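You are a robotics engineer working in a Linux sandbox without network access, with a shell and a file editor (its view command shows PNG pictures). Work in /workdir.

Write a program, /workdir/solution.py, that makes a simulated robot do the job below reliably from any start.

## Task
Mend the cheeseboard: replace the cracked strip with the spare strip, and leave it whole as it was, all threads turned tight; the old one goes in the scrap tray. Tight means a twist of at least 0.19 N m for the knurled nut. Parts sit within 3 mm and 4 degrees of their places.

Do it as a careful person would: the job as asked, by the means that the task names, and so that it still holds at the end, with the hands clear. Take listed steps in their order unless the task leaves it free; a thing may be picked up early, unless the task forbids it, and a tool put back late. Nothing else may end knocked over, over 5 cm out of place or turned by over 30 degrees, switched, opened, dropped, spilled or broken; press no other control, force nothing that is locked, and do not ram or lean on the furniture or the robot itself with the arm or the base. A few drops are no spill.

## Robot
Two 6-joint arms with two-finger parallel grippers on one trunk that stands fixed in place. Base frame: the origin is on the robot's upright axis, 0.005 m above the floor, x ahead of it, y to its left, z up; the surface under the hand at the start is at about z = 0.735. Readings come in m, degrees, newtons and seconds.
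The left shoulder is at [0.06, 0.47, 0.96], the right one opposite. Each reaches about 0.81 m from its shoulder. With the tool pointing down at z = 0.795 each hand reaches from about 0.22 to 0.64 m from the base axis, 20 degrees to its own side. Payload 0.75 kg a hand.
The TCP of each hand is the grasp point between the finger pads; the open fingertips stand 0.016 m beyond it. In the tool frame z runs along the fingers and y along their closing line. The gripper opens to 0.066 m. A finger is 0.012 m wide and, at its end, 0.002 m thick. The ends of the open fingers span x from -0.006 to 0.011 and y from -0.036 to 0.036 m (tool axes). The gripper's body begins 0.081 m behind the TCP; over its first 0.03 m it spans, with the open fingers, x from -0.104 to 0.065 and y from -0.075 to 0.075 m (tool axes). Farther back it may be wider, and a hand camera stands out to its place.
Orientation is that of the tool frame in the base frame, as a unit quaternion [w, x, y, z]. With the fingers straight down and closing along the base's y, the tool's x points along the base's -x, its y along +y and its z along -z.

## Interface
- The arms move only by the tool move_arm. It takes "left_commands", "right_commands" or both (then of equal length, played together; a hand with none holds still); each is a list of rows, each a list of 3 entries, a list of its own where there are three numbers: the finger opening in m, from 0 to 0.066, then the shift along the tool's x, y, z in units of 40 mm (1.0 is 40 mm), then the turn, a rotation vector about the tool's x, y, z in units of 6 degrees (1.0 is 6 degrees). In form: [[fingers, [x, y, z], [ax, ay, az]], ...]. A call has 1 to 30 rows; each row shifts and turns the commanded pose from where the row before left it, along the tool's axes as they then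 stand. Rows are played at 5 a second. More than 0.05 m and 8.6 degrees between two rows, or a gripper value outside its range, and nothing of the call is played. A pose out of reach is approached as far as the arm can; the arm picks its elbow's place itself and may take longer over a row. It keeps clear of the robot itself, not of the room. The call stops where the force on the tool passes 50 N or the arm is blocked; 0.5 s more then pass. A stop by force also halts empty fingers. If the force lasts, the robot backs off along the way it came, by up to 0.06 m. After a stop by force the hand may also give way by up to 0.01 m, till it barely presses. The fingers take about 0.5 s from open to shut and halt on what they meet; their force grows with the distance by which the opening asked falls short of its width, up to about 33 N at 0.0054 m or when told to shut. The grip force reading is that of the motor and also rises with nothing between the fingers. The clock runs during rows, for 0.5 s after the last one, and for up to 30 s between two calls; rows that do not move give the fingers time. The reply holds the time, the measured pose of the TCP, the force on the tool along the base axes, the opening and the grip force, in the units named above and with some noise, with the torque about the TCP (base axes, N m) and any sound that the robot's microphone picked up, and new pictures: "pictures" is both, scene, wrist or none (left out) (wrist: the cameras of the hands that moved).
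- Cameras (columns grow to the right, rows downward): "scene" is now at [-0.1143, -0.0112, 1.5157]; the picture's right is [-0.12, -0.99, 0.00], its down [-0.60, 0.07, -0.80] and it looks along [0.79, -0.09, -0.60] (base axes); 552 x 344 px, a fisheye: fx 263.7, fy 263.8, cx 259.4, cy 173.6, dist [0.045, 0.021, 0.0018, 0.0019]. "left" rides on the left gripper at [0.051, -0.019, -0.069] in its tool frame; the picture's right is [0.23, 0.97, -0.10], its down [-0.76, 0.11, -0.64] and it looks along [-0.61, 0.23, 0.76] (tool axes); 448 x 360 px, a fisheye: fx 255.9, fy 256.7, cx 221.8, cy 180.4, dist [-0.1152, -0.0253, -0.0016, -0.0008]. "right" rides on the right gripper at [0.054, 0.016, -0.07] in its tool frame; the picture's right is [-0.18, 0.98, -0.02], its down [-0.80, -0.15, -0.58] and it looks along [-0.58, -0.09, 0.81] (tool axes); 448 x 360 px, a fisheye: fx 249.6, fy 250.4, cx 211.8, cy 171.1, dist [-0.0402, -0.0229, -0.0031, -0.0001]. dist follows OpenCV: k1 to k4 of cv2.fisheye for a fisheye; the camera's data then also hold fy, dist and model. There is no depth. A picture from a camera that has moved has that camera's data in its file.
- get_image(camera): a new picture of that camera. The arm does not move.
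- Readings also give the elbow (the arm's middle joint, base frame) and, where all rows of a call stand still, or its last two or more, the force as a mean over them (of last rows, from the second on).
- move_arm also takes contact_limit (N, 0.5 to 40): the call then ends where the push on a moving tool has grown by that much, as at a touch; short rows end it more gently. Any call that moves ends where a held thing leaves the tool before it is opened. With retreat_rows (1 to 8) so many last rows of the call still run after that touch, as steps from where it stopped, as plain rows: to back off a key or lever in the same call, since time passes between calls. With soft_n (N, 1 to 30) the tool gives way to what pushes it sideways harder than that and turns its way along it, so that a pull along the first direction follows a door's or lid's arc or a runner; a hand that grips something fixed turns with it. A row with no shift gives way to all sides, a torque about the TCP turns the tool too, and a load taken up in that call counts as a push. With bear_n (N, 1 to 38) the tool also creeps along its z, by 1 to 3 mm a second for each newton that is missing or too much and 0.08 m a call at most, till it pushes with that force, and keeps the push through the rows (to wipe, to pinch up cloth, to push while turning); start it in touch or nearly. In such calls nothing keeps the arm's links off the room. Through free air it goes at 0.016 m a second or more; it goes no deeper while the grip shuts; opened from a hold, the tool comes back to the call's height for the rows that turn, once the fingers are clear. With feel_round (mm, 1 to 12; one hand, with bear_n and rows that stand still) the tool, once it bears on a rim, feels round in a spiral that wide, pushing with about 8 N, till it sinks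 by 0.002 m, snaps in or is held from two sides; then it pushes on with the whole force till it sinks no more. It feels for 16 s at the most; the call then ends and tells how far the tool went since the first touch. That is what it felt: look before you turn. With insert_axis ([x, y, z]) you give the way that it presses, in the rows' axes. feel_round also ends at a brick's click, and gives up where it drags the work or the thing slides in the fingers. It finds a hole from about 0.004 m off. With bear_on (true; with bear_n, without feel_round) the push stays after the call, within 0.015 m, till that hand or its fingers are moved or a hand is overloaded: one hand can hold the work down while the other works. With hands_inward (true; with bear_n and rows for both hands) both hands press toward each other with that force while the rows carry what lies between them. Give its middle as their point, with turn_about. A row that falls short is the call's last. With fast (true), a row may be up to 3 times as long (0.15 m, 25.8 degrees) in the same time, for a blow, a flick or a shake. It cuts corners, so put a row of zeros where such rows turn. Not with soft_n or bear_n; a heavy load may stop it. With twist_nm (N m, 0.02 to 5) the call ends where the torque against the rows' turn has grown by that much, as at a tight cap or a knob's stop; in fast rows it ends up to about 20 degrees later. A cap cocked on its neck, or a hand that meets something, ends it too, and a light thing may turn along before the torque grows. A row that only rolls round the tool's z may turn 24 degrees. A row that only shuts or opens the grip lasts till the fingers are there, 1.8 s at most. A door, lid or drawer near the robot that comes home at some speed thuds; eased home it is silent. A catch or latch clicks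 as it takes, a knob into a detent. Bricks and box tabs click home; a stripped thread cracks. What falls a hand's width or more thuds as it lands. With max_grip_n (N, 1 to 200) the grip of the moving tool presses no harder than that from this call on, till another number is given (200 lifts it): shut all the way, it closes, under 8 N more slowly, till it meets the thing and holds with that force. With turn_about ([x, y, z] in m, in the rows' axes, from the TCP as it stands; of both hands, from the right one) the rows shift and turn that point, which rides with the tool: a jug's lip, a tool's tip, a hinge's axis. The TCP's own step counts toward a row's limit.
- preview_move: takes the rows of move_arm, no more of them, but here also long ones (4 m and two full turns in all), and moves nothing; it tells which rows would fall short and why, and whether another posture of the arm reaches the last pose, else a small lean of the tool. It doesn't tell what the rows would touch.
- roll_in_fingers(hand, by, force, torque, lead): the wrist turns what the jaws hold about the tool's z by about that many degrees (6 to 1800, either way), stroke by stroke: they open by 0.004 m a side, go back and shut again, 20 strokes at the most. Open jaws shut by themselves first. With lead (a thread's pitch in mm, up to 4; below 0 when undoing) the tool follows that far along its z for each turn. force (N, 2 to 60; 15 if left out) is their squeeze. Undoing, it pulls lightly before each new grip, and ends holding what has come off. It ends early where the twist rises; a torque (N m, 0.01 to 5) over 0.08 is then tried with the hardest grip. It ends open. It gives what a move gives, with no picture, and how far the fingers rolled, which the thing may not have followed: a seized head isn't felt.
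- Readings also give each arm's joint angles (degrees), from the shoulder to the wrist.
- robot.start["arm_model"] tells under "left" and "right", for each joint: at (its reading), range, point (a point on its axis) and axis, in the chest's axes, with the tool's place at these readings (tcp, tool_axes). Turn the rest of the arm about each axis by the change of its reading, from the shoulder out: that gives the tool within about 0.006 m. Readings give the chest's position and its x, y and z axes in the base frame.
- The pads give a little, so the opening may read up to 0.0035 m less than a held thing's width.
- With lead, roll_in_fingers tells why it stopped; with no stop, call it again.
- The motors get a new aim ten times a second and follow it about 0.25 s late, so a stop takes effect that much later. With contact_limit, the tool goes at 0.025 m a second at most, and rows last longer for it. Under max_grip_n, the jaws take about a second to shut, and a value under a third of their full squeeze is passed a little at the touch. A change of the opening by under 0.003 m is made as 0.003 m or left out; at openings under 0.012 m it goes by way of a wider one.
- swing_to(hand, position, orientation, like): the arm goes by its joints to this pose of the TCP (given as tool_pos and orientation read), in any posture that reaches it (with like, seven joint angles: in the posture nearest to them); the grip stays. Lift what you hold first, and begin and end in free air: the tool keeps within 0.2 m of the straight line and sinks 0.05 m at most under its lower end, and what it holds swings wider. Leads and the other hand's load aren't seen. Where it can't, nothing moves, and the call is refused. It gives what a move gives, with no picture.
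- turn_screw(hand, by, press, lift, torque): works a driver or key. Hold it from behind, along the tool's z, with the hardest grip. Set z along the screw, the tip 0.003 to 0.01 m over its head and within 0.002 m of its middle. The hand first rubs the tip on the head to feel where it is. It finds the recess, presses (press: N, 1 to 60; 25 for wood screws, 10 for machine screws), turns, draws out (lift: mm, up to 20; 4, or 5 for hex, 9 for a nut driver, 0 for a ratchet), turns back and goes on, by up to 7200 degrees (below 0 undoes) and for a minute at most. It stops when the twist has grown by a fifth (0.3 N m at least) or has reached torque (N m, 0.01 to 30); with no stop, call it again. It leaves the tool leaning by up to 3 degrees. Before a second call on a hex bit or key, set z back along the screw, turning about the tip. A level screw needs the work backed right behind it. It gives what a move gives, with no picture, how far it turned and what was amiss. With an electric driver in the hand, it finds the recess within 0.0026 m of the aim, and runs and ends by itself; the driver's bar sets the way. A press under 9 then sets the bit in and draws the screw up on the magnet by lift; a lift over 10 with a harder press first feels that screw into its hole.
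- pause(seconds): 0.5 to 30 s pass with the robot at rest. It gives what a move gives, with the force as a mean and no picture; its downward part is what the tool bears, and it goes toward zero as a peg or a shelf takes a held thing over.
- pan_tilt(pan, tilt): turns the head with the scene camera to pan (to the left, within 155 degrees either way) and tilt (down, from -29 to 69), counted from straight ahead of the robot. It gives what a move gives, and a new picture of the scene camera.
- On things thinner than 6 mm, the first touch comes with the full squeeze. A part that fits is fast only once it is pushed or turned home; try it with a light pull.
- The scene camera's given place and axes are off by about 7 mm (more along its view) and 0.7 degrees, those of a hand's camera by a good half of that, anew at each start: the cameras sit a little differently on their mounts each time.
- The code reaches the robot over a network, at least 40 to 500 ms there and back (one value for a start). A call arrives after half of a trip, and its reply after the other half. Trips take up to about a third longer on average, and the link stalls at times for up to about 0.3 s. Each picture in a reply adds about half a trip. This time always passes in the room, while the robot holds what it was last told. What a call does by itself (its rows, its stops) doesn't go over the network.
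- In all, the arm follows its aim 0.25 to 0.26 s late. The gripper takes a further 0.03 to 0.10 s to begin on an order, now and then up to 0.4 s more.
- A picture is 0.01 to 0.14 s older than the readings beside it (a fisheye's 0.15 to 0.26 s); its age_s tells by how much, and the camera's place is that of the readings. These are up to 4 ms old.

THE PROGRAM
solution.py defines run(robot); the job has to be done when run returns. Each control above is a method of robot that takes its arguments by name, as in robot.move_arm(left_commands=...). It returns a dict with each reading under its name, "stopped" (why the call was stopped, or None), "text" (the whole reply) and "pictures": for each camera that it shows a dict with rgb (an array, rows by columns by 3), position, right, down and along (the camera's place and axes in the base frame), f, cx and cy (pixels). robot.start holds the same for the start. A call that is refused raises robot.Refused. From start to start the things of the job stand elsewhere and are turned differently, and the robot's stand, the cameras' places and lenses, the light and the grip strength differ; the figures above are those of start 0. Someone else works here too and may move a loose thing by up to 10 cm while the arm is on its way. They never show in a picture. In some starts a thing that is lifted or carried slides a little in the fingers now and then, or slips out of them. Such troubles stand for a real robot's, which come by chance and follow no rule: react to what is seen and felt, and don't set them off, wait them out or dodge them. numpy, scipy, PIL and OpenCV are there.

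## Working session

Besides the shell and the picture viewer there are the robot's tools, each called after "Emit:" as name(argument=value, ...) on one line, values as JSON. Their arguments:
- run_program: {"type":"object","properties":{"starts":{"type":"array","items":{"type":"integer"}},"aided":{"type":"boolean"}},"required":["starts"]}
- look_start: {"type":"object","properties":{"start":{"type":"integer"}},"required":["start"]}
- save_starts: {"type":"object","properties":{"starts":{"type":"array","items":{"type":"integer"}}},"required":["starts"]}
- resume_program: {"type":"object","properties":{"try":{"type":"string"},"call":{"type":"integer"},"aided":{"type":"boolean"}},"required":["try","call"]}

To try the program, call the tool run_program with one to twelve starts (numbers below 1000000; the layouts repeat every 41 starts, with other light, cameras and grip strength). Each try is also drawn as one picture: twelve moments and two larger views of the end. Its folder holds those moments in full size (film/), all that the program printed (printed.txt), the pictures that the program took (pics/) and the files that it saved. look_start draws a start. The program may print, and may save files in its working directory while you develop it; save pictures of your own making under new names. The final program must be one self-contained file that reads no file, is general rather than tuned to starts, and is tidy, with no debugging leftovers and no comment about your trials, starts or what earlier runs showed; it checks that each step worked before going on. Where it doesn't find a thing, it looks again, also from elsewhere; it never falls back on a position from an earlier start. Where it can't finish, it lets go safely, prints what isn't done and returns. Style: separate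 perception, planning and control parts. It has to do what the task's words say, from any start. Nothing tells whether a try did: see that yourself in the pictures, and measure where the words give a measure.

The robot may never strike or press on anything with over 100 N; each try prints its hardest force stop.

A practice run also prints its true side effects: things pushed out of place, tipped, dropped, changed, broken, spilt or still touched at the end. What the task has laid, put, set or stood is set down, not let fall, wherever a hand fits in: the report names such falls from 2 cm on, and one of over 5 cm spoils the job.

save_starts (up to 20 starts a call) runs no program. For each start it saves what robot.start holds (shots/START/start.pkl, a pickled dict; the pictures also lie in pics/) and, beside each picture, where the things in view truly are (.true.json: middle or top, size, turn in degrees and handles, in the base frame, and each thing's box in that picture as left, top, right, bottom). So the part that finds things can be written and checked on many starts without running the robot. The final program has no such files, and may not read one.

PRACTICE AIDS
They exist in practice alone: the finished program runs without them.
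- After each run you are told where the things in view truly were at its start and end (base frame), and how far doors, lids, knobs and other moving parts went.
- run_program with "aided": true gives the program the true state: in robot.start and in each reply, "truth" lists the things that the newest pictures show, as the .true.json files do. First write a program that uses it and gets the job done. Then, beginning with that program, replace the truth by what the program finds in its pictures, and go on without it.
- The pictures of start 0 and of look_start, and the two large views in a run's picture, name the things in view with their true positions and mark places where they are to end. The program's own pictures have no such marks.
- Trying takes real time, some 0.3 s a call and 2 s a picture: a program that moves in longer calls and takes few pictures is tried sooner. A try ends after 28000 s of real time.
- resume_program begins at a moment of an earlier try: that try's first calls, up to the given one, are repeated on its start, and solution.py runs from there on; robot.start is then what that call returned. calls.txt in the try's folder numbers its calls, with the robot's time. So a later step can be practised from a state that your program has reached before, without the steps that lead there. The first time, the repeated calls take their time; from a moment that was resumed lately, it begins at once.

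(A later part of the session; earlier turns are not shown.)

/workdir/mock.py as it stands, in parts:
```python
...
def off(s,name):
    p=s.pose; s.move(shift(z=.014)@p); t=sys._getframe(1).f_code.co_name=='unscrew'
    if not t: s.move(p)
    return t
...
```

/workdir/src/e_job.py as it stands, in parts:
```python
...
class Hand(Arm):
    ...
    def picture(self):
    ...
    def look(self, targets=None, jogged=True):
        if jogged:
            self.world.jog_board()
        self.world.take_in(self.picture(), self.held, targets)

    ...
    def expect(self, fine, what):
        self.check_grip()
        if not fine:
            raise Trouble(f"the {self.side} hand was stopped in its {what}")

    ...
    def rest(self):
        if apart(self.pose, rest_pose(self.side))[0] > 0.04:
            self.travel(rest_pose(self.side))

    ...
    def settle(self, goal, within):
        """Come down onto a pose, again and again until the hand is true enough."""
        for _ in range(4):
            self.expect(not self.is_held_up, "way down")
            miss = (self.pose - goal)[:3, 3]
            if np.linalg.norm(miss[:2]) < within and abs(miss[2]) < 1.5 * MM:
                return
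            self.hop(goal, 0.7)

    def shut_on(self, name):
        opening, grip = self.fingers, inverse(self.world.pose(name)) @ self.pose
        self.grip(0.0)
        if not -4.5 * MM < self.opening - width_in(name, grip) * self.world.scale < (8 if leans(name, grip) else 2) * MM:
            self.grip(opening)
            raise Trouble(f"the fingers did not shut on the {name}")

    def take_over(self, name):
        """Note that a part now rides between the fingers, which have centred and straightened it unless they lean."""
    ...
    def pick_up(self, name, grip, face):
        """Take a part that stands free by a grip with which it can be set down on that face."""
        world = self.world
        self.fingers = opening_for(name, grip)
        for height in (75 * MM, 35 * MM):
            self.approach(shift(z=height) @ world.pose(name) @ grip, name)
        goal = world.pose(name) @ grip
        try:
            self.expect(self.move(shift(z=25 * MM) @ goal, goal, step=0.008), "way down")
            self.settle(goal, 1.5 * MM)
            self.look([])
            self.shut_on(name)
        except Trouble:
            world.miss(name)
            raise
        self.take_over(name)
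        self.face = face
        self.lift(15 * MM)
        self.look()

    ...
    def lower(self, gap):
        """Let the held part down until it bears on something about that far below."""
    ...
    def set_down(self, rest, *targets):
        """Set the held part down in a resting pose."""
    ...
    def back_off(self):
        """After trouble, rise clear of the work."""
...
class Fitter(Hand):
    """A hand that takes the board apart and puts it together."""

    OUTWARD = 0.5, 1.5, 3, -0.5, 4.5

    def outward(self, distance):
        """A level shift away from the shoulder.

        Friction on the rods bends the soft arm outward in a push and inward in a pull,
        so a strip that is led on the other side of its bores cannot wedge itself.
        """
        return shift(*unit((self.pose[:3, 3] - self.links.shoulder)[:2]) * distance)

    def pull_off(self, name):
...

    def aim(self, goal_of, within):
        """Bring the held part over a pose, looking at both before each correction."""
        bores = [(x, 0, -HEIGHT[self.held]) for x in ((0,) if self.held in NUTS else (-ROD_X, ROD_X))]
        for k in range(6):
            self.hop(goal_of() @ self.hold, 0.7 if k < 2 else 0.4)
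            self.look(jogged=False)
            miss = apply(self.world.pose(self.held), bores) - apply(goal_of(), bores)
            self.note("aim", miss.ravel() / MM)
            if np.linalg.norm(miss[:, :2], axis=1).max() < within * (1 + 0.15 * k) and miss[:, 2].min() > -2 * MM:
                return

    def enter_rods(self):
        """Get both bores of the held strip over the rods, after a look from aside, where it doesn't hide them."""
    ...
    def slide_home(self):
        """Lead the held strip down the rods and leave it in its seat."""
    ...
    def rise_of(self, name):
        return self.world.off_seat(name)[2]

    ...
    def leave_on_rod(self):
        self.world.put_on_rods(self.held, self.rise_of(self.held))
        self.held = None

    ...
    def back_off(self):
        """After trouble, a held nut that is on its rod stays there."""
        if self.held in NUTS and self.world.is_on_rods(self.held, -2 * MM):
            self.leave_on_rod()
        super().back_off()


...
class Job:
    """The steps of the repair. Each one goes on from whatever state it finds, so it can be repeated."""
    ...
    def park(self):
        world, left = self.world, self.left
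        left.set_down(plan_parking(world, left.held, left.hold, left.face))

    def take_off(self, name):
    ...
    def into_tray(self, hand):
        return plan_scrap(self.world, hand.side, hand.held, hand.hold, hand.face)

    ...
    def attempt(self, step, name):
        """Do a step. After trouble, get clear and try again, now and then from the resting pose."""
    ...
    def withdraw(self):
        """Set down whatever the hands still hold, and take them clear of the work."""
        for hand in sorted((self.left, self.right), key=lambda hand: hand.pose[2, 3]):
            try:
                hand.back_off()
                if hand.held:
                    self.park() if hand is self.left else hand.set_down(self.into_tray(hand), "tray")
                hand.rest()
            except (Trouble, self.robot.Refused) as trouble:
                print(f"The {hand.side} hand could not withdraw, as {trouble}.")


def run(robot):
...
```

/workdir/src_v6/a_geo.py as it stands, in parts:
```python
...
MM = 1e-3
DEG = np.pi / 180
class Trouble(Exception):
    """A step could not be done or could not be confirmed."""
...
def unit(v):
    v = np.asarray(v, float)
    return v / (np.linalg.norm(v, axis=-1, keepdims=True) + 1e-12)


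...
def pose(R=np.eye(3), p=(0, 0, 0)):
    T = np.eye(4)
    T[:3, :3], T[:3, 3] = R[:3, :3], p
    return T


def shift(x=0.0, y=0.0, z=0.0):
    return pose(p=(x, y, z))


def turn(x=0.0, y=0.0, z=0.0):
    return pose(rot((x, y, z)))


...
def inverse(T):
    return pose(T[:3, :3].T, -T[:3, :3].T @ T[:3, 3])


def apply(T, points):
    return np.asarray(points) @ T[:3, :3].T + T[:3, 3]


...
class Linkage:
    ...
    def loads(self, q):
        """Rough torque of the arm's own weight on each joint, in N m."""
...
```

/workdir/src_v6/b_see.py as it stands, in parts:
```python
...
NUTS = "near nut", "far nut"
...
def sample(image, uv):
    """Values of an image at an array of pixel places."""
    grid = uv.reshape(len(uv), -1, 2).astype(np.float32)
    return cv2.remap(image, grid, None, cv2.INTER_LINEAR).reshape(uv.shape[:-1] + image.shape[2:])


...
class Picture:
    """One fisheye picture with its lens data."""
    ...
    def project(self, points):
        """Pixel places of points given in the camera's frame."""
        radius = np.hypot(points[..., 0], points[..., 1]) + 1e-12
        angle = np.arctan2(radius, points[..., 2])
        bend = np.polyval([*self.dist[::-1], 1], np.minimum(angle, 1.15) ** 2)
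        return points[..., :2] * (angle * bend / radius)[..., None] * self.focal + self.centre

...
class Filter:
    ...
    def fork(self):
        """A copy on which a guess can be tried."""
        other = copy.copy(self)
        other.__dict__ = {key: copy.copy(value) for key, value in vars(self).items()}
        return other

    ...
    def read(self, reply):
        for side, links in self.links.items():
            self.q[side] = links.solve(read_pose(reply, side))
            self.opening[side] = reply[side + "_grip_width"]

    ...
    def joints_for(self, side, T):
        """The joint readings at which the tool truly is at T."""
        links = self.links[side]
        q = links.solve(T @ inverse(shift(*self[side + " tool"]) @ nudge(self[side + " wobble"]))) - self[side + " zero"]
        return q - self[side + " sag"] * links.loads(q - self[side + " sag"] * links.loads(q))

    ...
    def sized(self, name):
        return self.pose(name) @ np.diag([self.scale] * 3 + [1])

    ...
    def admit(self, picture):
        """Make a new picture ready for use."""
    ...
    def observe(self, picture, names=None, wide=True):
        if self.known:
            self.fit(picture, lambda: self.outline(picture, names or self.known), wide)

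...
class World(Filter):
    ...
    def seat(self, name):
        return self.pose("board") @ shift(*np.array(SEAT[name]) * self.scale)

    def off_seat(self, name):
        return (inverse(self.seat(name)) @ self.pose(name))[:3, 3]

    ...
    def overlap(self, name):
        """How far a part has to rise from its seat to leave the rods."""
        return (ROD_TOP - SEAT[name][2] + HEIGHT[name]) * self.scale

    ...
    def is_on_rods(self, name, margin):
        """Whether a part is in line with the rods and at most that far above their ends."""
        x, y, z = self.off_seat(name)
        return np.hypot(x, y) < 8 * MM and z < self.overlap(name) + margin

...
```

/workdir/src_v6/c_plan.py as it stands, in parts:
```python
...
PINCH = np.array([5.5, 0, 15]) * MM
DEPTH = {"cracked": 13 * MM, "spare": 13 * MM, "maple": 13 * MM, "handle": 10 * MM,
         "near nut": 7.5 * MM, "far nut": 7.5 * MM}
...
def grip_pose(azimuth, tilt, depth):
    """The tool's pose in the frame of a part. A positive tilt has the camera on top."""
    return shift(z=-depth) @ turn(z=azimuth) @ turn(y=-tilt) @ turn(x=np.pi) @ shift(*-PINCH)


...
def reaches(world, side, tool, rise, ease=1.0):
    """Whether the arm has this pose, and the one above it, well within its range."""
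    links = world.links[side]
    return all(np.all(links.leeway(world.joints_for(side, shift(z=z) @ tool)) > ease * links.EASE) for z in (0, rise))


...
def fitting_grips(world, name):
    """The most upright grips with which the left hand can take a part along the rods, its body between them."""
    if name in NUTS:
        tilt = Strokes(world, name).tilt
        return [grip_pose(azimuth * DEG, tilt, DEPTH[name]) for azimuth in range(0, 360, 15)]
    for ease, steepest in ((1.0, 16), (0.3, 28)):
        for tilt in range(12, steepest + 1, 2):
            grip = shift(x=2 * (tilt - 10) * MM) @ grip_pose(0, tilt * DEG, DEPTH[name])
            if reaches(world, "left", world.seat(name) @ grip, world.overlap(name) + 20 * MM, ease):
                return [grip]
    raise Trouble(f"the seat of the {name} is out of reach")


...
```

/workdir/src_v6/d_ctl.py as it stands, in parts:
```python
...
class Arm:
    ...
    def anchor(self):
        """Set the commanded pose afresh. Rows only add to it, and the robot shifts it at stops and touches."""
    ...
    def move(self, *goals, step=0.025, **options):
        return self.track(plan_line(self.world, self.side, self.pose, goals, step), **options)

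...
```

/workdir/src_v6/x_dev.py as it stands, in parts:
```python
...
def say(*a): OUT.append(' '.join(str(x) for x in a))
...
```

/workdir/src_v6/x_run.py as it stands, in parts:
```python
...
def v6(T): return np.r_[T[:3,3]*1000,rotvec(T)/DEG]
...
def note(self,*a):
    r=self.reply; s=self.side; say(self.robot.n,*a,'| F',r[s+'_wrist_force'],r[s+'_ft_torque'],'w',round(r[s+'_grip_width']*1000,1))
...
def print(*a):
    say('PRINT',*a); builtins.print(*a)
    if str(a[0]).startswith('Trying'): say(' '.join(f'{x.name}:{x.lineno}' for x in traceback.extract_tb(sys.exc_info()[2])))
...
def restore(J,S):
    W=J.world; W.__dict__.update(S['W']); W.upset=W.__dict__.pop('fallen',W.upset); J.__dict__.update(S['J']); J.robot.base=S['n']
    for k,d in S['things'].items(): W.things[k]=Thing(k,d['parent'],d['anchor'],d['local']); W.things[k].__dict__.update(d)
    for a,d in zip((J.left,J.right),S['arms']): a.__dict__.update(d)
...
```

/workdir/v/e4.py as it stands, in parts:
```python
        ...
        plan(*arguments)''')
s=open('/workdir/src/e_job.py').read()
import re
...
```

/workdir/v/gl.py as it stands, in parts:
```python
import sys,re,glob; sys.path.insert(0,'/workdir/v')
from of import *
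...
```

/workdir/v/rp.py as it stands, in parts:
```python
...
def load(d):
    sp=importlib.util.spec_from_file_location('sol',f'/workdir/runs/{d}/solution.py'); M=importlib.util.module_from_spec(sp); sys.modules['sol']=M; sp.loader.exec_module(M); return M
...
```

```bash
cd /workdir && grep -n -A14 "^def reaches" src/c_plan.py; grep -n -A10 "def leeway" src/a_geo.py; grep -n -A8 "^def grip_pose" src/c_plan.py;  grep -n "LOW\b.*=\|HIGH.*=\|EASE.*=\|MARGIN.*=" src/a_geo.py; python - <<'E'
import pickle
L=pickle.load(open('/workdir/runs/048_start41/log.pkl','rb'))
for i in (500,510,516,517,519,520): print(i,L[i][0],L[i][2]['left_joint angles'],L[i][2]['left_tool_pos'])
print([ (i,l[1]) for i,l in enumerate(L) if l[0]=='pan_tilt'], L[-1][2]['head pan, tilt'] if 'head pan, tilt' in L[-1][2] else L[-1][2].keys())
E
sed -n 845,864p src/b_see.py; cat v/mock.py 2>/dev/null | head -5; cat mockall.sh
```

```text
50:def reaches(world, side, tool, rise, ease=1.0):
51-    """Whether the arm has this pose, and the one above it, well within its range."""
52-    links = world.links[side]
53-    return all(np.all(links.leeway(world.joints_for(side, shift(z=z) @ tool)) > ease * links.EASE) for z in (0, rise))
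54-
55-
56-def raised(world, side, tool, height):
57-    """A pose that much higher, drawn in toward the shoulder as far as elbow and wrist demand."""
58-    inward = unit((world.links[side].shoulder - tool[:3, 3])[:2])
59-    for distance in np.linspace(0, height, 20):
60-        goal = shift(*inward * distance, height) @ tool
61-        q = world.joints_for(side, goal)
62-        if q[2] > 10 * DEG and q[4] < 123 * DEG:
63-            break
64-    return goal
124:    def leeway(self, q):
125-        """How far each joint is from the nearer end of its range."""
126-        return np.minimum(q - self.LOW, self.HIGH - q)
127-
128-    def loads(self, q):
129-        """Rough torque of the arm's own weight on each joint, in N m."""
130-        elbow, wrist, tool = self.frames(q)
131-        s, e, w = self.shoulder, elbow[:3, 3], wrist[:3, 3]
132-        hand = 9 * 0.08 * tool[:3, 2]
133-        fore = hand + 14 * (w - e)
134-        upper = fore + 25 * (e - s)
26:def grip_pose(azimuth, tilt, depth):
27-    """The tool's pose in the frame of a part. A positive tilt has the camera on top."""
28-    return shift(z=-depth) @ turn(z=azimuth) @ turn(y=-tilt) @ turn(x=np.pi) @ shift(*-PINCH)
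29-
30-
31-def width_in(name, grip):
32-    """A part's size along the closing line of a grip."""
33-    return size_of(name)[np.abs(grip[:3, 1]).argmax()]
34-
95:    LOW = np.array([-174.5, -90, 3.5, -174.5, 7, -174.5]) * DEG
96:    HIGH = np.array([174.5, 81, 165, 174.5, 125.5, 174.5]) * DEG
97:    EASE = np.array([7, 6, 13.5, 7, 7, 5.5]) * DEG
500 move_arm [37.0, 51.6, 0.0, 23.6, 12.5, 97.4, 128.4] [0.5026, 0.0827, 0.9823]
510 move_arm [37.1, 47.6, 0.0, 44.6, 12.8, 81.1, 125.7] [0.5003, 0.0825, 0.9132]
516 move_arm [36.9, 50.8, 0.0, 24.3, 12.7, 98.1, 128.4] [0.4998, 0.0852, 0.987]
517 move_arm [36.9, 50.8, 0.0, 24.2, 12.7, 98.1, 128.4] [0.4997, 0.0853, 0.987]
519 move_arm [42.3, 47.7, 0.0, 30.7, 11.1, 94.7, 133.1] [0.463, 0.052, 0.984]
520 move_arm [42.3, 47.7, 0.0, 30.7, 11.1, 94.7, 133.1] [0.463, 0.052, 0.984]
[(5, {'pan': 10, 'tilt': 50})] [9.9, 50.0]
        return best

    def spot(self, picture, needed):
        """Search a picture of the whole bench for the lost things; tell which ones now have a rough place.

        Nuts and the mat hardly show from so far away. The mat is taken to be somewhere under the spare strip.
        """
        trial = self.fork()
        trial.admit(picture)
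        trial.observe(picture)
        tiles = list(itertools.product(np.arange(0.27, 0.65, self.TILE), np.arange(-0.42, 0.6, self.TILE)))
        for name in [name for name in self.things if name in self.lost - {"mat", *NUTS}]:
            trial = trial.find(picture, name, tiles, needed)[1] or trial
        if "mat" in self.lost and "spare" in self.lost - trial.lost:
            trial.lay("mat", *trial.place("spare")[:2], 0, spread())
        spotted = self.lost - trial.lost
        for name in [name for name in self.things if name in spotted]:
            self.lose(name, trial)
        return spotted

export OMP_NUM_THREADS=1; python3 mock.py $(seq 0 19) > v/m1.txt 2>&1 & python3 mock.py $(seq 20 39) > v/m2.txt 2>&1; wait; cat v/m1.txt v/m2.txt > v/m.txt; grep -c ' ok ' v/m.txt; grep -v ' ok ' v/m.txt
```

```bash
cd /workdir && python - <<'E'
import sys
sys.path.insert(0,'/workdir/v'); from ed import sub
s=open('src/e_job.py').read()
a=s.index("        goal = world.pose(name) @ grip\n        self.settle(goal, 1 * MM)"); b=s.index("    def aim(self")
s=s[:a]+'''        self.settle(world.pose(name) @ grip, 1 * MM)
        self.shut_on(name)
        self.take_over(name)
        self.draw_up()

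    def head_picture(self):
        return Picture("scene", self.robot.get_image(camera="scene")["pictures"]["scene"])

    def draw_up(self):
        """Lead the held strip off the rods in short stages, while the head watches that the board stays down."""
        world, name, outward = self.world, self.held, list(self.OUTWARD)
        watch = BoardWatch(world, self.head_picture())
        while (rise := self.rise_of(name)) < world.overlap(name) + 8 * MM:
            if not outward:
                self.slide_home()
                raise Trouble(f"the {name} jams on the rods")
            goal = shift(z=min(rise + 16 * MM, world.overlap(name) + 20 * MM)) @ world.seat(name) @ self.hold
            self.expect(self.move(self.outward(outward[0] * MM) @ goal, step=0.005, learn=0), "lift")
            lifted = watch.lift(self.head_picture())
            self.note("up", name, outward[0], world.off_seat(name) / MM, "lag", (goal - self.pose)[:3, 3] / MM, "lifted", lifted / MM)
            if lifted > 5.5 * MM or self.rise_of(name) < rise + 2 * MM:
                del outward[0]
                self.lower(max(lifted, 5 * MM))
                self.anchor()
                self.look()
        self.look()

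'''+s[b:]
s=s.replace('''        """After trouble, a held nut that is on its rod stays there."""
        if self.held in NUTS and self.world.is_on_rods(self.held, -2 * MM):
            self.leave_on_rod()
''','''        """After trouble, a held nut that is on its rod stays there, and a held strip is drawn off."""
        if self.held in NUTS and self.world.is_on_rods(self.held, -2 * MM):
            self.leave_on_rod()
        elif self.held and self.world.is_on_rods(self.held, -2 * MM):
            self.draw_up()
''')
open('src/e_job.py','w').write(s)
open('src/b_see.py','a').write('''

class BoardWatch:
    """Follows the stripes on the board's front through pictures of the head's camera, which stands still."""

    LIFTS = np.arange(-4, 21) * MM
    PATCH = np.mgrid[40:106:3, -11:-10, 34:80:3].reshape(3, -1, 16).T * MM

    def __init__(self, world, picture):
        trial = world.fork()
        trial.admit(picture)
        trial.observe(picture)
        self.first, self.board = picture, inverse(trial.pose("scene lens")) @ trial.sized("board")

    def stripes(self, picture, end, lift):
        uv = picture.project(apply(self.board, self.PATCH * (end, 1, 1) + (0, 0, lift)))
        return unit(np.diff(np.log(sample(picture.smooth, uv) + 10), axis=0).ravel())

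    def lift(self, picture):
        """How far either end of the board has risen since the first picture."""
        return max(max(self.LIFTS, key=lambda lift: self.stripes(picture, end, lift) @ self.stripes(self.first, end, 0))
                   for end in (-1, 1))
''')
sub('c_plan.py','''            if reaches(world, "left", world.seat(name) @ grip, world.overlap(name) + 20 * MM, ease):''',
'''            if reaches(world, "left", world.seat(name) @ turn(y=1.5 * DEG) @ grip, world.overlap(name) + 20 * MM, ease):''')
sub('c_plan.py','''    """The most upright grips with which the left hand can take a part along the rods, its body between them."""''',
'''    """The most upright grips with which the left hand can take a part along the rods, even one that has slid a little."""''')
E
cat > src/x_jam.py <<'E'
def experiment(J,i):
    if i in (3,4,5):
        name=('handle','maple','cracked')[i-3]
        for first in {3:(),4:(-7,),5:(-6,7)}[i]:
            say('EXP',name,first)
            Fitter.OUTWARD=(first,0.5,1.5,3,-0.5,4.5)
            def cycle(name):
                J.take_off(name)
                if first!=7: J.left.enter_rods(); J.left.slide_home()
            J.attempt(cycle,name)
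        Fitter.OUTWARD=(0.5,1.5,3,-0.5,4.5)
        say('EXP',name,'normal')
        if i==5: return True
E
./b.sh x_jam.py; grep -n -A6 "^def apply\|^def unit" src/a_geo.py; grep -n "pan_tilt\|take_in\|rise_under_pull\|Picture" mock.py | cut -c1-200
```

```text
29:def unit(v):
30-    v = np.asarray(v, float)
31-    return v / (np.linalg.norm(v, axis=-1, keepdims=True) + 1e-12)
32-
33-
34-def rot(vector):
35-    return cv2.Rodrigues(np.array(vector, float))[0]
--
64:def apply(T, points):
65-    return np.asarray(points) @ T[:3, :3].T + T[:3, 3]
66-
67-
68-def heading(T):
69-    return np.arctan2(T[1, 0], T[0, 0])
70-
```

Emit:
run_program(starts=[179,45,41,76,63,61], aided=true)

```text
start 179: the program ran to its end; ended at 806 s after 447 calls; force stops 0; side effects: striped cracked is still touched; picture: runs/049_start179/film.png
truly, at the start (base frame, m): rod strip middle [0.411, 0.137, 0.854], turned -94.0 degrees; padauk board strip middle [0.411, 0.137, 0.793], turned -94.0 degrees; maple board strip middle [0.411, 0.137, 0.814], turned -94.0 degrees; spare strip middle [0.497, 0.426, 0.77], turned -94.0 degrees; maple board strip middle [0.411, 0.137, 0.883], turned -94.0 degrees; handle strip middle [0.411, 0.137, 0.92], turned -94.0 degrees; knurled nut middle [0.417, 0.215, 0.951], turned -94.0 degrees; knurled nut middle [0.405, 0.058, 0.951], turned -94.0 degrees; cracked strip middle [0.411, 0.137, 0.849], turned -94.0 degrees; scrap tray top [0.312, -0.188, 0.743], turned -94.0 degrees; scrap tray middle [0.312, -0.188, 0.76], turned -94.0 degrees; board cradle middle [0.411, 0.137, 0.757], turned -94.0 degrees; repair parts board middle [0.402, 0.433, 0.747], turned -94.0 degrees
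truly, at the end (base frame, m): rod strip middle [0.411, 0.137, 0.854], turned -94.0 degrees; padauk board strip middle [0.411, 0.136, 0.793], turned -94.0 degrees; maple board strip middle [0.411, 0.136, 0.814], turned -94.0 degrees; spare strip middle [0.497, 0.426, 0.77], turned -94.0 degrees; maple board strip middle [0.431, 0.4, 0.762], turned -94.0 degrees; handle strip middle [0.335, 0.437, 0.772], turned -94.0 degrees; knurled nut middle [0.438, 0.552, 0.756], turned 11.0 degrees; knurled nut middle [0.397, 0.555, 0.756], turned 152.0 degrees; cracked strip middle [0.415, 0.132, 0.993], turned -95.0 degrees; scrap tray top [0.312, -0.188, 0.743], turned -94.0 degrees; board cradle middle [0.411, 0.137, 0.757], turned -94.0 degrees; leaflet middle [0.691, 0.172, 0.872], turned -92.0 degrees; scrap tray middle [0.312, -0.188, 0.76], turned -94.0 degrees; repair parts board middle [0.402, 0.433, 0.747], turned -94.0 degrees
Trying again, as the cradle is not seen in its place.
Trying again, as the cradle is not seen in its place.
end 447

start 45: the program ran to its end; ended at 1021 s after 562 calls; force stops 0; side effects: striped cracked is still touched; picture: runs/049_start45/film.png
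truly, at the start (base frame, m): rod strip middle [0.416, 0.019, 0.848], turned -90.0 degrees; padauk board strip middle [0.416, 0.019, 0.788], turned -90.0 degrees; maple board strip middle [0.416, 0.019, 0.809], turned -90.0 degrees; spare strip middle [0.479, 0.314, 0.766], turned -90.0 degrees; maple board strip middle [0.416, 0.019, 0.877], turned -90.0 degrees; handle strip middle [0.416, 0.019, 0.913], turned -90.0 degrees; knurled nut middle [0.416, 0.096, 0.944], turned -90.0 degrees; knurled nut middle [0.416, -0.059, 0.944], turned -90.0 degrees; cracked strip middle [0.416, 0.019, 0.843], turned -90.0 degrees; scrap tray top [0.379, -0.298, 0.74], turned -91.0 degrees; board cradle middle [0.416, 0.019, 0.753], turned -90.0 degrees; scrap tray middle [0.379, -0.298, 0.756], turned -91.0 degrees; repair parts board middle [0.386, 0.314, 0.743], turned -90.0 degrees
truly, at the end (base frame, m): rod strip middle [0.416, 0.019, 0.849], turned -90.0 degrees; padauk board strip middle [0.416, 0.019, 0.788], turned -90.0 degrees; maple board strip middle [0.415, 0.02, 0.809], turned -90.0 degrees; spare strip middle [0.479, 0.314, 0.766], turned -90.0 degrees; maple board strip middle [0.392, 0.286, 0.758], turned -90.0 degrees; handle strip middle [0.314, 0.264, 0.768], turned -90.0 degrees; knurled nut middle [0.414, 0.431, 0.753], turned 20.0 degrees; knurled nut middle [0.353, 0.428, 0.753], turned -72.0 degrees; cracked strip middle [0.416, 0.02, 0.984], turned -90.0 degrees; scrap tray top [0.379, -0.298, 0.74], turned -91.0 degrees; board cradle middle [0.416, 0.019, 0.753], turned -90.0 degrees; leaflet middle [0.678, -0.075, 0.868], turned -93.0 degrees; scrap tray middle [0.379, -0.298, 0.756], turned -91.0 degrees; repair parts board middle [0.386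, 0.314, 0.743], turned -90.0 degrees
end 562

start 41: the program ran to its end; ended at 950 s after 494 calls; force stops 0; side effects: striped cracked is still touched; picture: runs/049_start41/film.png
truly, at the start (base frame, m): rod strip middle [0.503, 0.077, 0.838], turned -89.0 degrees; padauk board strip middle [0.503, 0.077, 0.783], turned -89.0 degrees; maple board strip middle [0.503, 0.077, 0.802], turned -89.0 degrees; spare strip middle [0.554, 0.373, 0.763], turned -89.0 degrees; maple board strip middle [0.503, 0.077, 0.864], turned -89.0 degrees; handle strip middle [0.503, 0.077, 0.897], turned -89.0 degrees; knurled nut middle [0.502, 0.148, 0.925], turned -89.0 degrees; knurled nut middle [0.504, 0.006, 0.925], turned -89.0 degrees; cracked strip middle [0.503, 0.077, 0.833], turned -89.0 degrees; scrap tray top [0.37, -0.196, 0.739], turned -96.0 degrees; scrap tray middle [0.37, -0.196, 0.754], turned -96.0 degrees; board cradle middle [0.503, 0.077, 0.751], turned -89.0 degrees; repair parts board middle [0.469, 0.372, 0.742], turned -89.0 degrees
truly, at the end (base frame, m): rod strip middle [0.502, 0.079, 0.838], turned -90.0 degrees; padauk board strip middle [0.502, 0.079, 0.783], turned -89.0 degrees; maple board strip middle [0.502, 0.079, 0.802], turned -90.0 degrees; spare strip middle [0.554, 0.373, 0.763], turned -89.0 degrees; maple board strip middle [0.36, 0.326, 0.756], turned -89.0 degrees; handle strip middle [0.425, 0.328, 0.764], turned -89.0 degrees; knurled nut middle [0.492, 0.48, 0.751], turned 45.0 degrees; cracked strip middle [0.29, 0.304, 1.095], turned -134.0 degrees; scrap tray top [0.37, -0.196, 0.739], turned -96.0 degrees; scrap tray middle [0.37, -0.196, 0.754], turned -96.0 degrees; repair parts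 board middle [0.47, 0.371, 0.742], turned -89.0 degrees
Trying again, as the left arm cannot follow a path.
Trying again, as the left arm cannot follow a path.
Trying again, as the left arm cannot follow a path.
Trying again, as the left arm cannot follow a path.
Trying again, as the left arm cannot follow a path.
Trying again, as the left arm cannot follow a path.
Trying again, as the left hand has no clear way.
Trying again, as the left hand has no clear way.
Trying again, as the left hand has no clear way.
step 5 <run_path>.Trouble: the left hand has no clear way

start 76: the program ran to its end; ended at 828 s after 423 calls; force stops 0; side effects: striped cracked is still touched; picture: runs/049_start76/film.png
truly, at the start (base frame, m): rod strip middle [0.344, 0.127, 0.851], turned -88.0 degrees; padauk board strip middle [0.344, 0.127, 0.789], turned -88.0 degrees; maple board strip middle [0.344, 0.127, 0.81], turned -88.0 degrees; spare strip middle [0.4, 0.424, 0.765], turned -88.0 degrees; maple board strip middle [0.344, 0.127, 0.88], turned -88.0 degrees; handle strip middle [0.344, 0.127, 0.918], turned -88.0 degrees; knurled nut middle [0.341, 0.207, 0.949], turned -88.0 degrees; knurled nut middle [0.346, 0.047, 0.949], turned -88.0 degrees; cracked strip middle [0.344, 0.127, 0.845], turned -88.0 degrees; scrap tray top [0.392, -0.185, 0.738], turned -69.0 degrees; board cradle middle [0.344, 0.127, 0.752], turned -88.0 degrees; leaflet middle [0.602, 0.22, 0.867], turned -96.0 degrees; repair parts board middle [0.304, 0.421, 0.742], turned -88.0 degrees; scrap tray middle [0.392, -0.185, 0.755], turned -69.0 degrees
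truly, at the end (base frame, m): rod strip middle [0.344, 0.127, 0.851], turned -88.0 degrees; padauk board strip middle [0.344, 0.127, 0.789], turned -88.0 degrees; maple board strip middle [0.344, 0.126, 0.81], turned -88.0 degrees; spare strip middle [0.401, 0.424, 0.765], turned -88.0 degrees; maple board strip middle [0.338, 0.394, 0.758], turned -88.0 degrees; handle strip middle [0.276, 0.392, 0.767], turned -88.0 degrees; knurled nut middle [0.329, 0.541, 0.752], turned -7.0 degrees; knurled nut middle [0.286, 0.541, 0.752], turned -74.0 degrees; cracked strip middle [0.349, 0.122, 0.99], turned -88.0 degrees; scrap tray top [0.392, -0.185, 0.738], turned -69.0 degrees; board cradle middle [0.344, 0.127, 0.752], turned -88.0 degrees; leaflet middle [0.602, 0.22, 0.867], turned -96.0 degrees; scrap tray middle [0.392, -0.185, 0.755], turned -69.0 degrees; repair parts board middle [0.305, 0.421, 0.742], turned -88.0 degrees
end 423

start 63: the program ran to its end; ended at 793 s after 431 calls; force stops 0; side effects: striped cracked is still touched; picture: runs/049_start63/film.png
truly, at the start (base frame, m): rod strip middle [0.368, 0.077, 0.851], turned -95.0 degrees; padauk board strip middle [0.368, 0.077, 0.794], turned -95.0 degrees; maple board strip middle [0.368, 0.077, 0.813], turned -95.0 degrees; spare strip middle [0.45, 0.366, 0.773], turned -95.0 degrees; maple board strip middle [0.368, 0.077, 0.877], turned -95.0 degrees; handle strip middle [0.368, 0.077, 0.911], turned -95.0 degrees; knurled nut middle [0.374, 0.149, 0.94], turned -95.0 degrees; knurled nut middle [0.362, 0.004, 0.94], turned -95.0 degrees; cracked strip middle [0.368, 0.077, 0.845], turned -95.0 degrees; scrap tray top [0.338, -0.224, 0.748], turned -85.0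 degrees; board cradle middle [0.368, 0.077, 0.761], turned -95.0 degrees; repair parts board middle [0.363, 0.373, 0.752], turned -95.0 degrees; scrap tray middle [0.338, -0.224, 0.764], turned -85.0 degrees; leaflet middle [0.623, -0.018, 0.877], turned -83.0 degrees
truly, at the end (base frame, m): rod strip middle [0.368, 0.076, 0.851], turned -95.0 degrees; padauk board strip middle [0.368, 0.076, 0.794], turned -95.0 degrees; maple board strip middle [0.368, 0.076, 0.813], turned -95.0 degrees; spare strip middle [0.451, 0.366, 0.773], turned -95.0 degrees; maple board strip middle [0.366, 0.327, 0.766], turned -95.0 degrees; handle strip middle [0.301, 0.331, 0.775], turned -95.0 degrees; knurled nut middle [0.345, 0.487, 0.761], turned -29.0 degrees; cracked strip middle [0.372, 0.071, 0.972], turned -95.0 degrees; scrap tray top [0.338, -0.224, 0.748], turned -85.0 degrees; board cradle middle [0.368, 0.077, 0.761], turned -95.0 degrees; leaflet middle [0.623, -0.018, 0.877], turned -83.0 degrees; scrap tray middle [0.338, -0.224, 0.764], turned -85.0 degrees; repair parts board middle [0.364, 0.373, 0.752], turned -95.0 degrees
end 431

start 61: the program ran to its end; ended at 927 s after 539 calls; force stops 0; side effects: striped cracked is still touched; picture: runs/049_start61/film.png
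truly, at the start (base frame, m): rod strip middle [0.442, 0.036, 0.841], turned -88.0 degrees; padauk board strip middle [0.442, 0.036, 0.785], turned -88.0 degrees; maple board strip middle [0.442, 0.036, 0.804], turned -88.0 degrees; spare strip middle [0.487, 0.333, 0.764], turned -88.0 degrees; maple board strip middle [0.442, 0.036, 0.868], turned -88.0 degrees; handle strip middle [0.442, 0.036, 0.902], turned -88.0 degrees; knurled nut middle [0.439, 0.108, 0.93], turned -88.0 degrees; knurled nut middle [0.445, -0.037, 0.93], turned -88.0 degrees; cracked strip middle [0.442, 0.036, 0.836], turned -88.0 degrees; scrap tray top [0.451, -0.255, 0.74], turned -82.0 degrees; board cradle middle [0.442, 0.036, 0.752], turned -88.0 degrees; scrap tray middle [0.451, -0.255, 0.755], turned -82.0 degrees; repair parts board middle [0.4, 0.329, 0.743], turned -88.0 degrees
truly, at the end (base frame, m): rod strip middle [0.443, 0.036, 0.841], turned -88.0 degrees; padauk board strip middle [0.443, 0.035, 0.785], turned -87.0 degrees; maple board strip middle [0.443, 0.035, 0.804], turned -88.0 degrees; spare strip middle [0.487, 0.333, 0.764], turned -88.0 degrees; maple board strip middle [0.412, 0.284, 0.757], turned -88.0 degrees; handle strip middle [0.346, 0.28, 0.766], turned -88.0 degrees; cracked strip middle [0.443, 0.036, 0.967], turned -87.0 degrees; scrap tray top [0.451, -0.255, 0.74], turned -82.0 degrees; board cradle middle [0.442, 0.035, 0.752], turned -88.0 degrees; leaflet middle [0.716, -0.046, 0.868], turned -102.0 degrees; scrap tray middle [0.451, -0.255, 0.755], turned -82.0 degrees; repair parts board middle [0.401, 0.329, 0.743], turned -88.0 degrees
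end 539
```

```bash
cd /workdir && cat > v/ups.py <<'E'
import sys,re,pickle
for d in sys.argv[1:]:
    print('##',d); line=''
    L=pickle.load(open(f'runs/{d}/log.pkl','rb'))
    def board(r):
        c=[t for t in r.get('truth') or [] if t['name']=='rod strip' and 'centre' in t]
        return (c[0]['centre'][2]*1000,c[0]['tilt']) if c else (float('nan'),0)
    z0=board(L[0][2])[0]
    for l in open(f'runs/{d}/out.txt'):
        if l.startswith(('EXP','=== step')):
            if ':' in line and not line.endswith(': '): print(line)
            line=' '.join(l.split()[1:5])+': '
        m=re.match(r'(\d+) up (\w+) (\S+) \[(.*?)\] lag \[(.*?)\] lifted (\S+)',l)
        if m:
            off=[float(x) for x in m[4].split()]; lag=[float(x) for x in m[5].split()]; lf=float(m[6])
            z,t=board(L[int(m[1])][2])
            line+=f'{lf:.0f}/{z-z0:.0f}'+(f'(o{float(m[3]):g}@{off[2]:.0f},lag{lag[2]:.0f},t{t})' if lag[2]>13 or lf>5.5 else '')+' '
        if l.startswith('PRINT Try'): line+='[T] '
    print(line)
E
python v/ups.py 049_start{179,45,41,76,63,61} | cut -c1-600; grep -A1 "Trying again" runs/049_start41/out.txt | grep attempt | uniq -c | cut -c1-200
```

```text
## 049_start179
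handle normal: 0/0 0/0 0/0 0/0 0/0 0/0 0/0 
maple -7: 0/2 0/2 0/3 4/5(o-7@32,lag13,t3) 0/2 0/3 0/2 0/2 -1/0 0/0 
maple normal: 0/0 0/0 0/0 0/0 0/0 0/0 0/0 0/0 0/0 
cracked -6: [T] 3/4 1/4 3/4 1/3 1/3 0/2 0/2 0/2 4/7 8/11(o-6@84,lag12,t2) 0/0 0/0 0/0 0/0 0/0 0/0 0/0 
cracked 7: [T] 1/0 4/1 2/1 2/1 2/0 4/1 2/1 2/1 2/1 3/1 3/1 2/1 2/1 0/0 0/0 
cracked normal: 
## 049_start45
handle normal: 0/0 0/0 0/1 0/0 0/0 0/0 
maple -7: 4/4 6/6(o-7@21,lag6,t3) 0/1 0/1 0/1 0/1 0/0 0/0 0/0 
maple normal: 0/0 0/0 0/0 0/0 0/0 0/0 0/0 0/0 0/0 
cracked -6: 7/7(o-6@6,lag9,t4) -1/1 0/1 0/1 0/1 0/1 0/1 0/1 -1/1 0/0 -1/1 0/0 0/0 0/0 0/0 
cracked 7: 1/1 4/1 5/2 6/2(o7@31,lag9,t2) 0/0 0/1 0/1 0/0 0/1 0/1 0/1 0/0 0/0 0/1 0/1 0/1 
cracked normal: 
## 049_start41
handle normal: 0/0 0/0 0/0 0/0 0/0 
maple -7: -1/0 -2/0 -2/0 -2/0 -2/0 -2/0 0/0 
maple normal: 0/0 0/0 0/0 0/0 0/0 0/0 
cracked -6: 0/2 0/2 0/3 0/2 0/2 0/2 0/2 -1/1 -1/0 -1/0 0/0 [T] [T] [T] [T] [T] [T] [T] [T] [T] 
## 049_start76
handle normal: 0/0 0/0 0/0 0/0 0/0 0/0 
maple -7: 0/2 3/4 3/4 4/5 4/4 1/3 0/2 0/0 0/0 
maple normal: 0/0 0/0 0/0 0/0 0/0 0/0 0/0 0/0 
cracked -6: 1/3 3/4 1/3 0/3 1/4 1/4 0/3 0/2 0/2 -1/1 -3/0 0/0 
cracked 7: 5/2 5/1 5/2 5/2 5/2 5/2 5/2 4/2 4/1 4/2 4/2 4/2 0/0 0/0 
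cracked normal: 
## 049_start63
handle normal: 0/0 0/0 0/0 0/0 0/0 0/0 
maple -7: 2/4 4/3 0/2 0/2 0/2 0/1 0/0 0/0 
maple normal: 0/0 0/0 0/0 0/0 0/0 0/0 0/0 0/0 
cracked -6: 7/5(o-6@8,lag7,t4) 0/0 0/0 0/0 0/0 0/0 0/0 0/0 0/0 0/0 0/0 0/0 
cracked 7: 1/0 4/1 5/1 4/1 2/0 4/1 2/0 4/1 4/1 2/0 0/0 
cracked normal: 
## 049_start61
handle normal: 0/0 0/0 0/0 0/0 0/0 
maple -7: 2/5 7/8(o-7@15,lag13,t5) 0/1 0/0 0/1 0/0 0/0 0/0 
maple normal: 0/0 0/0 0/0 0/0 0/0 0/0 0/0 
cracked -6: 2/5 10/6(o-6@21,lag6,t4) 0/0 0/0 0/0 0/0 0/0 0/0 0/0 0/0 0/0 
cracked 7: 2/2 5/3 5/2 6/4(o7@37,lag6,t3) 0/0 0/0 0/0 0/0 0/0 0/0 0/0 0/0 0/0 
cracked normal: 
      6 attempt:2216 cycle:2353 enter_rods:1840 move:1617 plan_line:1315
      3 attempt:2216 cycle:2353 enter_rods:1839 approach:1680 travel:1669 plan_way:1361
```

```bash
cd /workdir && grep -n -B5 -m1 "cannot follow" runs/049_start41/out.txt | cut -c1-200; grep -h "hold" runs/049_start41/out.txt | grep -v "n:0.[0-9]* | hold" | sed 's/ .*| hold/ /' | tail -22 | head -16; cat > v/rch.py <<'E'
import sys,pickle; sys.path.insert(0,'/workdir/src')
from x_run import *
import builtins
L=pickle.load(open('runs/049_start41/log.pkl','rb')); C=pickle.load(open('runs/049_start41/checks.pkl','rb'))
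class R: start=L[0][2]; Refused=Exception
J=Job(R); i,S=pickle.loads(C[5]); restore(J,S); W=J.world
builtins.print('grip',v6(fitting_grips(W,'cracked')[0]@shift(*PINCH)@turn(x=np.pi)))
for tilt in (12,14,16,18,20):
  for d in (0,1,2):
    grip=shift(x=2*(tilt-10)*MM)@grip_pose(0,(tilt-d)*DEG,DEPTH['cracked'])
    builtins.print(tilt,d,[(W.joints_for('left',W.seat('cracked')@shift(z=W.overlap('cracked')+z*MM)@grip)[2]/DEG).round(1) for z in (3,15,20)],end='; ')
  builtins.print()
builtins.print(DEPTH)
E
OMP_NUM_THREADS=1 python v/rch.py; grep -h "spare:.*hold" runs/0[23]*_start{0,41,82,123}/out.txt 2>/dev/null | grep cradle | sed 's/ .*| hold/ /' | awk 'NR%12==0' | head -12; sed -n 1,60p mock.py | cut -c1-220
```

```text
130-450 up cracked -6 [ -3.89  -5.58 126.12] lag [ 5.6  -3.86  2.52] lifted 0.00 | F [-13.4, 10.2, -5.3] [-0.12, -0.14, 0.04] w 20.10
131-451 t 885 lookl 0.4s  tray:0.81 cradle:0.79 cracke:0.78 handle:0.64 | hold [  8.1   -0.03 -11.71  -0.42 -10.68   0.14]
132-      truth cracked d[-0.  0. -2.] tilt3 yaw-90.0
133-454 t 890 lookl 0.7s ('cradle',) tray:0.78 cradle:0.67 cracke:0.82 maple:0.64 near n:0.29 | hold [  8.18  -0.02 -11.52  -0.45 -10.68   0.14]
134-      truth cracked d[-1.  0. -3.] tilt1 yaw-89.0
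135:PRINT Trying again, as the left arm cannot follow a path.
308  [-0.35 -0.01 -7.96 -0.05 40.24 -0.02]
334  [ 16.23  -0.03 -10.    -0.07 -17.88   0.17]
337  [ 16.19  -0.04  -9.89  -0.14 -17.91   0.22]
366  [ 12.37  -0.09 -15.1   -0.17 -14.95  -0.02]
372  [ 12.24  -0.04 -14.96  -0.27 -15.21   0.02]
374  [ 12.21  -0.03 -14.91  -0.32 -15.25   0.05]
376  [ 12.19  -0.05 -14.88  -0.4  -15.25   0.09]
383  [ 12.21  -0.06 -14.4   -0.45 -15.53   0.07]
410  [ 11.38   0.04 -13.08   0.17 -16.22  -0.02]
413  [ 11.24   0.06 -12.82   0.18 -16.22   0.08]
451  [  8.1   -0.03 -11.71  -0.42 -10.68   0.14]
    self.approach(world.seat(name) @ shift(30 * MM, -40 * MM, free + 18 * MM) @ self.hold, "cradle")
grip [  8.   0. -13.  -0. -14.  -0.]
12 0 [np.float64(18.8), np.float64(13.3), np.float64(10.0)]; 12 1 [np.float64(15.8), np.float64(8.6), np.float64(0.9)]; 12 2 [np.float64(12.1), np.float64(-0.3), np.float64(-0.3)]; 
14 0 [np.float64(21.5), np.float64(16.9), np.float64(14.4)]; 14 1 [np.float64(18.9), np.float64(13.4), np.float64(10.2)]; 14 2 [np.float64(15.9), np.float64(8.8), np.float64(2.0)]; 
16 0 [np.float64(23.9), np.float64(19.9), np.float64(17.9)]; 16 1 [np.float64(21.6), np.float64(17.0), np.float64(14.6)]; 16 2 [np.float64(19.0), np.float64(13.6), np.float64(10.5)]; 
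18 0 [np.float64(26.1), np.float64(22.5), np.float64(20.8)]; 18 1 [np.float64(24.0), np.float64(20.0), np.float64(18.0)]; 18 2 [np.float64(21.7), np.float64(17.2), np.float64(14.8)]; 
20 0 [np.float64(28.2), np.float64(24.9), np.float64(23.4)]; 20 1 [np.float64(26.3), np.float64(22.7), np.float64(21.0)]; 20 2 [np.float64(24.2), np.float64(20.2), np.float64(18.2)]; 
{'cracked': 0.013000000000000001, 'spare': 0.013000000000000001, 'maple': 0.013000000000000001, 'handle': 0.01, 'near nut': 0.0075, 'far nut': 0.0075}
351  [ 10.69  -0.2  -14.1   -1.06 -15.54   0.  ]
420  [  9.34   0.06 -13.5   -0.16 -15.43  -0.3 ]
"""kinematic dry run: reach and planning on all layouts"""
import sys; sys.path.insert(0,'src')
import x_run
from x_run import *
from truth import things
class Fake:
    class Refused(Exception): pass
    def __init__(s,k):
        s.start=pickle.load(open(f'shots/{k}/start.pkl','rb')); T=things(k)
        names={t['name']:t for t in T if 'centre' in t}
        if 'repair parts board' not in names:
            sp=names['spare strip']; y=sp['yaw']*DEG; sc=sp['size'][0]/.22
            T.append(dict(name='repair parts board',centre=[sp['centre'][0]+.09*sc*np.sin(y),sp['centre'][1]-.09*sc*np.cos(y),0],yaw=sp['yaw']))
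        if 'board cradle' not in names:
            r=names['rod strip']; T.append(dict(name='board cradle',centre=r['centre'],yaw=r['yaw'],foot_top_z=[r['foot_top_z'][0]-.014]))
        s.start['truth']=T; s.T={a:read_pose(s.start,a) for a in('left','right')}; s.r=dict(s.start); s.r['text']=''
    def swing_to(s,**k): return s.r
    def move_arm(s,**k):
        for a in s.T:
            for f,d,w in k.get(a+'_commands',[]):
                s.T[a]=s.T[a]@pose(rot(np.array(w)*6*DEG),np.array(d)*.04); s.r['clock']+=.2
                s.r[a+'_grip_width']=max(f,WID[0])
            x,y,z,w=Rotation.from_matrix(s.T[a][:3,:3]).as_quat(); s.r[a+'_orientation']=[w,x,y,z]; s.r[a+'_tool_pos']=s.T[a][:3,:3+1][:,3].copy()
        s.r['clock']+=.8
        return s.r
def truth_find(J):
    W=J.world; tr={t['name']:t for t in J.robot.start['truth'] if 'centre' in t}
    W.assume('scale',[tr['handle strip']['size'][0]/.22],[.01]); W.assume('bench',[tr['board cradle']['foot_top_z'][0]],[.003])
    for n in W.LOOSE: t=tr[TN[n]]; W.lay(n,np.array(t['centre']),t['yaw']*DEG,0,spread())
    J.unplaced=set()
import os; TOPPLE=os.environ.get('TOPPLE'); WID=[.0225]; _so=Hand.shut_on
def so(s,n):
    WID[0]=size_of(n)[np.abs(inverse(s.world.pose(n))@s.pose)[:3,1].argmax()]*s.world.scale-.001; _so(s,n)
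Hand.shut_on=so
Arm.lead=lambda s,q,w:np.zeros(6)
Hand.look=lambda s,*a,**k:None
def off(s,name):
    p=s.pose; s.move(shift(z=.014)@p); t=sys._getframe(1).f_code.co_name=='unscrew'
    if not t: s.move(p)
    return t
Fitter.comes_off=off
def sd(s,st):
    s.grip_nut(st,st.last); s.sweep(st,st.first,twist_nm=1); s.draw_tight(st); s.world.put_on_rods(st.name); s.grip(OPEN); s.lift(.025); return 1.
Fitter.screw_down=sd
Hand.lower=lambda s,gap:s.move(shift(z=-gap)@s.pose)
import c_plan,e_job
e_job.print=lambda *a:None
_r=c_plan.roomiest
def rr(world,name,options,ground,enough,*a):
    rest,grips=_r(world,name,options,ground,enough,*a)
    c=clearance(apply(rest,np.vstack([part_points(world,name)]+[apply(g,hand_points(OPEN)) for _,g in grips])),obstacles(world,(name,ground,'bench')))
    e=f'{name[:2]}({rest[0,3]:.2f},{rest[1,3]:.2f}){c*1000:.0f}'
    if (len(options)>100 or c<.01) and e not in INFO: INFO.append(e)
    return rest,grips
c_plan.roomiest=rr
_pw=e_job.plan_way
def pw(W,side,goal,held):
    w=_pw(W,side,goal,held)
    if held=='far nut': INFO.append('BY' if sum(abs(apply(inverse(W.pose('board')),T[:3,3])[1]+.08)<4e-3 for T in w)>1 else 'DIRECT')
    return w
```

```bash
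cd /workdir && python - <<'E'
import sys
sys.path.insert(0,'/workdir/v'); from ed import sub
sub('e_job.py','''
    OUTWARD = 0.5, 1.5, 3, -0.5, 4.5
''','')
sub('e_job.py','list(self.OUTWARD)','[0.5, 1.5, 3, -0.5, 4.5]')
sub('e_job.py','''            try:
                hand.back_off()
                if hand.held:
                    self.park() if hand is self.left else hand.set_down(self.into_tray(hand), "tray")
                hand.rest()
            except (Trouble, self.robot.Refused) as trouble:
                print(f"The {hand.side} hand could not withdraw, as {trouble}.")
''','''            for _ in range(4):
                try:
                    hand.back_off()
                    if hand.held:
                        self.park() if hand is self.left else hand.set_down(self.into_tray(hand), "tray")
                    hand.rest()
                    break
                except (Trouble, self.robot.Refused) as trouble:
                    print(f"The {hand.side} hand could not withdraw, as {trouble}.")
''')
s=open('mock.py').read()
s=s.replace("e_job.print=lambda *a:None\n","e_job.print=lambda *a:None\nFitter.head_picture=lambda s:None\nBoardWatch.__init__=lambda s,*a:None\nBoardWatch.lift=lambda s,p:0.\n",1)
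open('mock.py','w').write(s)
E
./fin.sh; cp solution.py v/final_c.py; diff v/final_b.py solution.py; python -m pyflakes solution.py 2>&1 | head; OMP_NUM_THREADS=1 timeout 200 python mock.py 0 35 | cut -c1-200
```

```text
1127a1128,1149
> class BoardWatch:
>     """Follows the stripes on the board's front through pictures of the head's camera, which stands still."""
> 
>     LIFTS = np.arange(-4, 21) * MM
>     PATCH = np.mgrid[40:106:3, -11:-10, 34:80:3].reshape(3, -1, 16).T * MM
> 
>     def __init__(self, world, picture):
>         trial = world.fork()
>         trial.admit(picture)
>         trial.observe(picture)
>         self.first, self.board = picture, inverse(trial.pose("scene lens")) @ trial.sized("board")
> 
>     def stripes(self, picture, end, lift):
>         uv = picture.project(apply(self.board, self.PATCH * (end, 1, 1) + (0, 0, lift)))
>         return unit(np.diff(np.log(sample(picture.smooth, uv) + 10), axis=0).ravel())
> 
>     def lift(self, picture):
>         """How far either end of the board has risen since the first picture."""
>         return max(max(self.LIFTS, key=lambda lift: self.stripes(picture, end, lift) @ self.stripes(self.first, end, 0))
>                    for end in (-1, 1))
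> 
> 
1192c1214
<     """The most upright grips with which the left hand can take a part along the rods, its body between them."""
---
>     """The most upright grips with which the left hand can take a part along the rods, even one that has slid a little."""
1199c1221
<             if reaches(world, "left", world.seat(name) @ grip, world.overlap(name) + 20 * MM, ease):
---
>             if reaches(world, "left", world.seat(name) @ turn(y=1.5 * DEG) @ grip, world.overlap(name) + 20 * MM, ease):
1771,1772c1793
<         goal = world.pose(name) @ grip
<         self.settle(goal, 1 * MM)
---
>         self.settle(world.pose(name) @ grip, 1 * MM)
1775c1796,1816
<         self.expect(self.move(shift(z=free) @ self.outward(0.5 * MM) @ goal, step=0.005, learn=0), "lift")
---
>         self.draw_up()
> 
>     def head_picture(self):
>         return Picture("scene", self.robot.get_image(camera="scene")["pictures"]["scene"])
> 
>     def draw_up(self):
>         """Lead the held strip off the rods in short stages, while the head watches that the board stays down."""
>         world, name, outward = self.world, self.held, [0.5, 1.5, 3, -0.5, 4.5]
>         watch = BoardWatch(world, self.head_picture())
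>         while (rise := self.rise_of(name)) < world.overlap(name) + 8 * MM:
>             if not outward:
>                 self.slide_home()
>                 raise Trouble(f"the {name} jams on the rods")
>             goal = shift(z=min(rise + 16 * MM, world.overlap(name) + 20 * MM)) @ world.seat(name) @ self.hold
>             self.expect(self.move(self.outward(outward[0] * MM) @ goal, step=0.005, learn=0), "lift")
>             lifted = watch.lift(self.head_picture())
>             if lifted > 5.5 * MM or self.rise_of(name) < rise + 2 * MM:
>                 del outward[0]
>                 self.lower(max(lifted, 5 * MM))
>                 self.anchor()
>                 self.look()
1959c2000
<         """After trouble, a held nut that is on its rod stays there."""
---
>         """After trouble, a held nut that is on its rod stays there, and a held strip is drawn off."""
1961a2003,2004
>         elif self.held and self.world.is_on_rods(self.held, -2 * MM):
>             self.draw_up()
2171,2177c2214,2222
<             try:
<                 hand.back_off()
<                 if hand.held:
<                     self.park() if hand is self.left else hand.set_down(self.into_tray(hand), "tray")
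<                 hand.rest()
<             except (Trouble, self.robot.Refused) as trouble:
<                 print(f"The {hand.side} hand could not withdraw, as {trouble}.")
---
>             for _ in range(4):
>                 try:
>                     hand.back_off()
>                     if hand.held:
>                         self.park() if hand is self.left else hand.set_down(self.into_tray(hand), "tray")
>                     hand.rest()
>                     break
>                 except (Trouble, self.robot.Refused) as trouble:
>                     print(f"The {hand.side} hand could not withdraw, as {trouble}.")
python3.13: No module named pyflakes
0 ok 885 441 14s 4 4 4 4 t16 [-49. -93.] ne(0.49,0.48)17 fa(0.44,0.48)23 BY ha(0.42,0.33)28 ma(0.49,0.33)20 cr(0.39,0.07)25 BY
35 ok 765 366 16s 4 4 4 4 t12 [-56. -99.] ne(0.33,0.54)22 fa(0.28,0.54)18 DIRECT ha(0.32,0.39)11 ma(0.26,0.39)5 cr(0.26,-0.13)9 DIRECT
```

```bash
cd /workdir && (nice bash mockall.sh > v/mockall.txt 2>&1 &)
```

```text
(no output)
```

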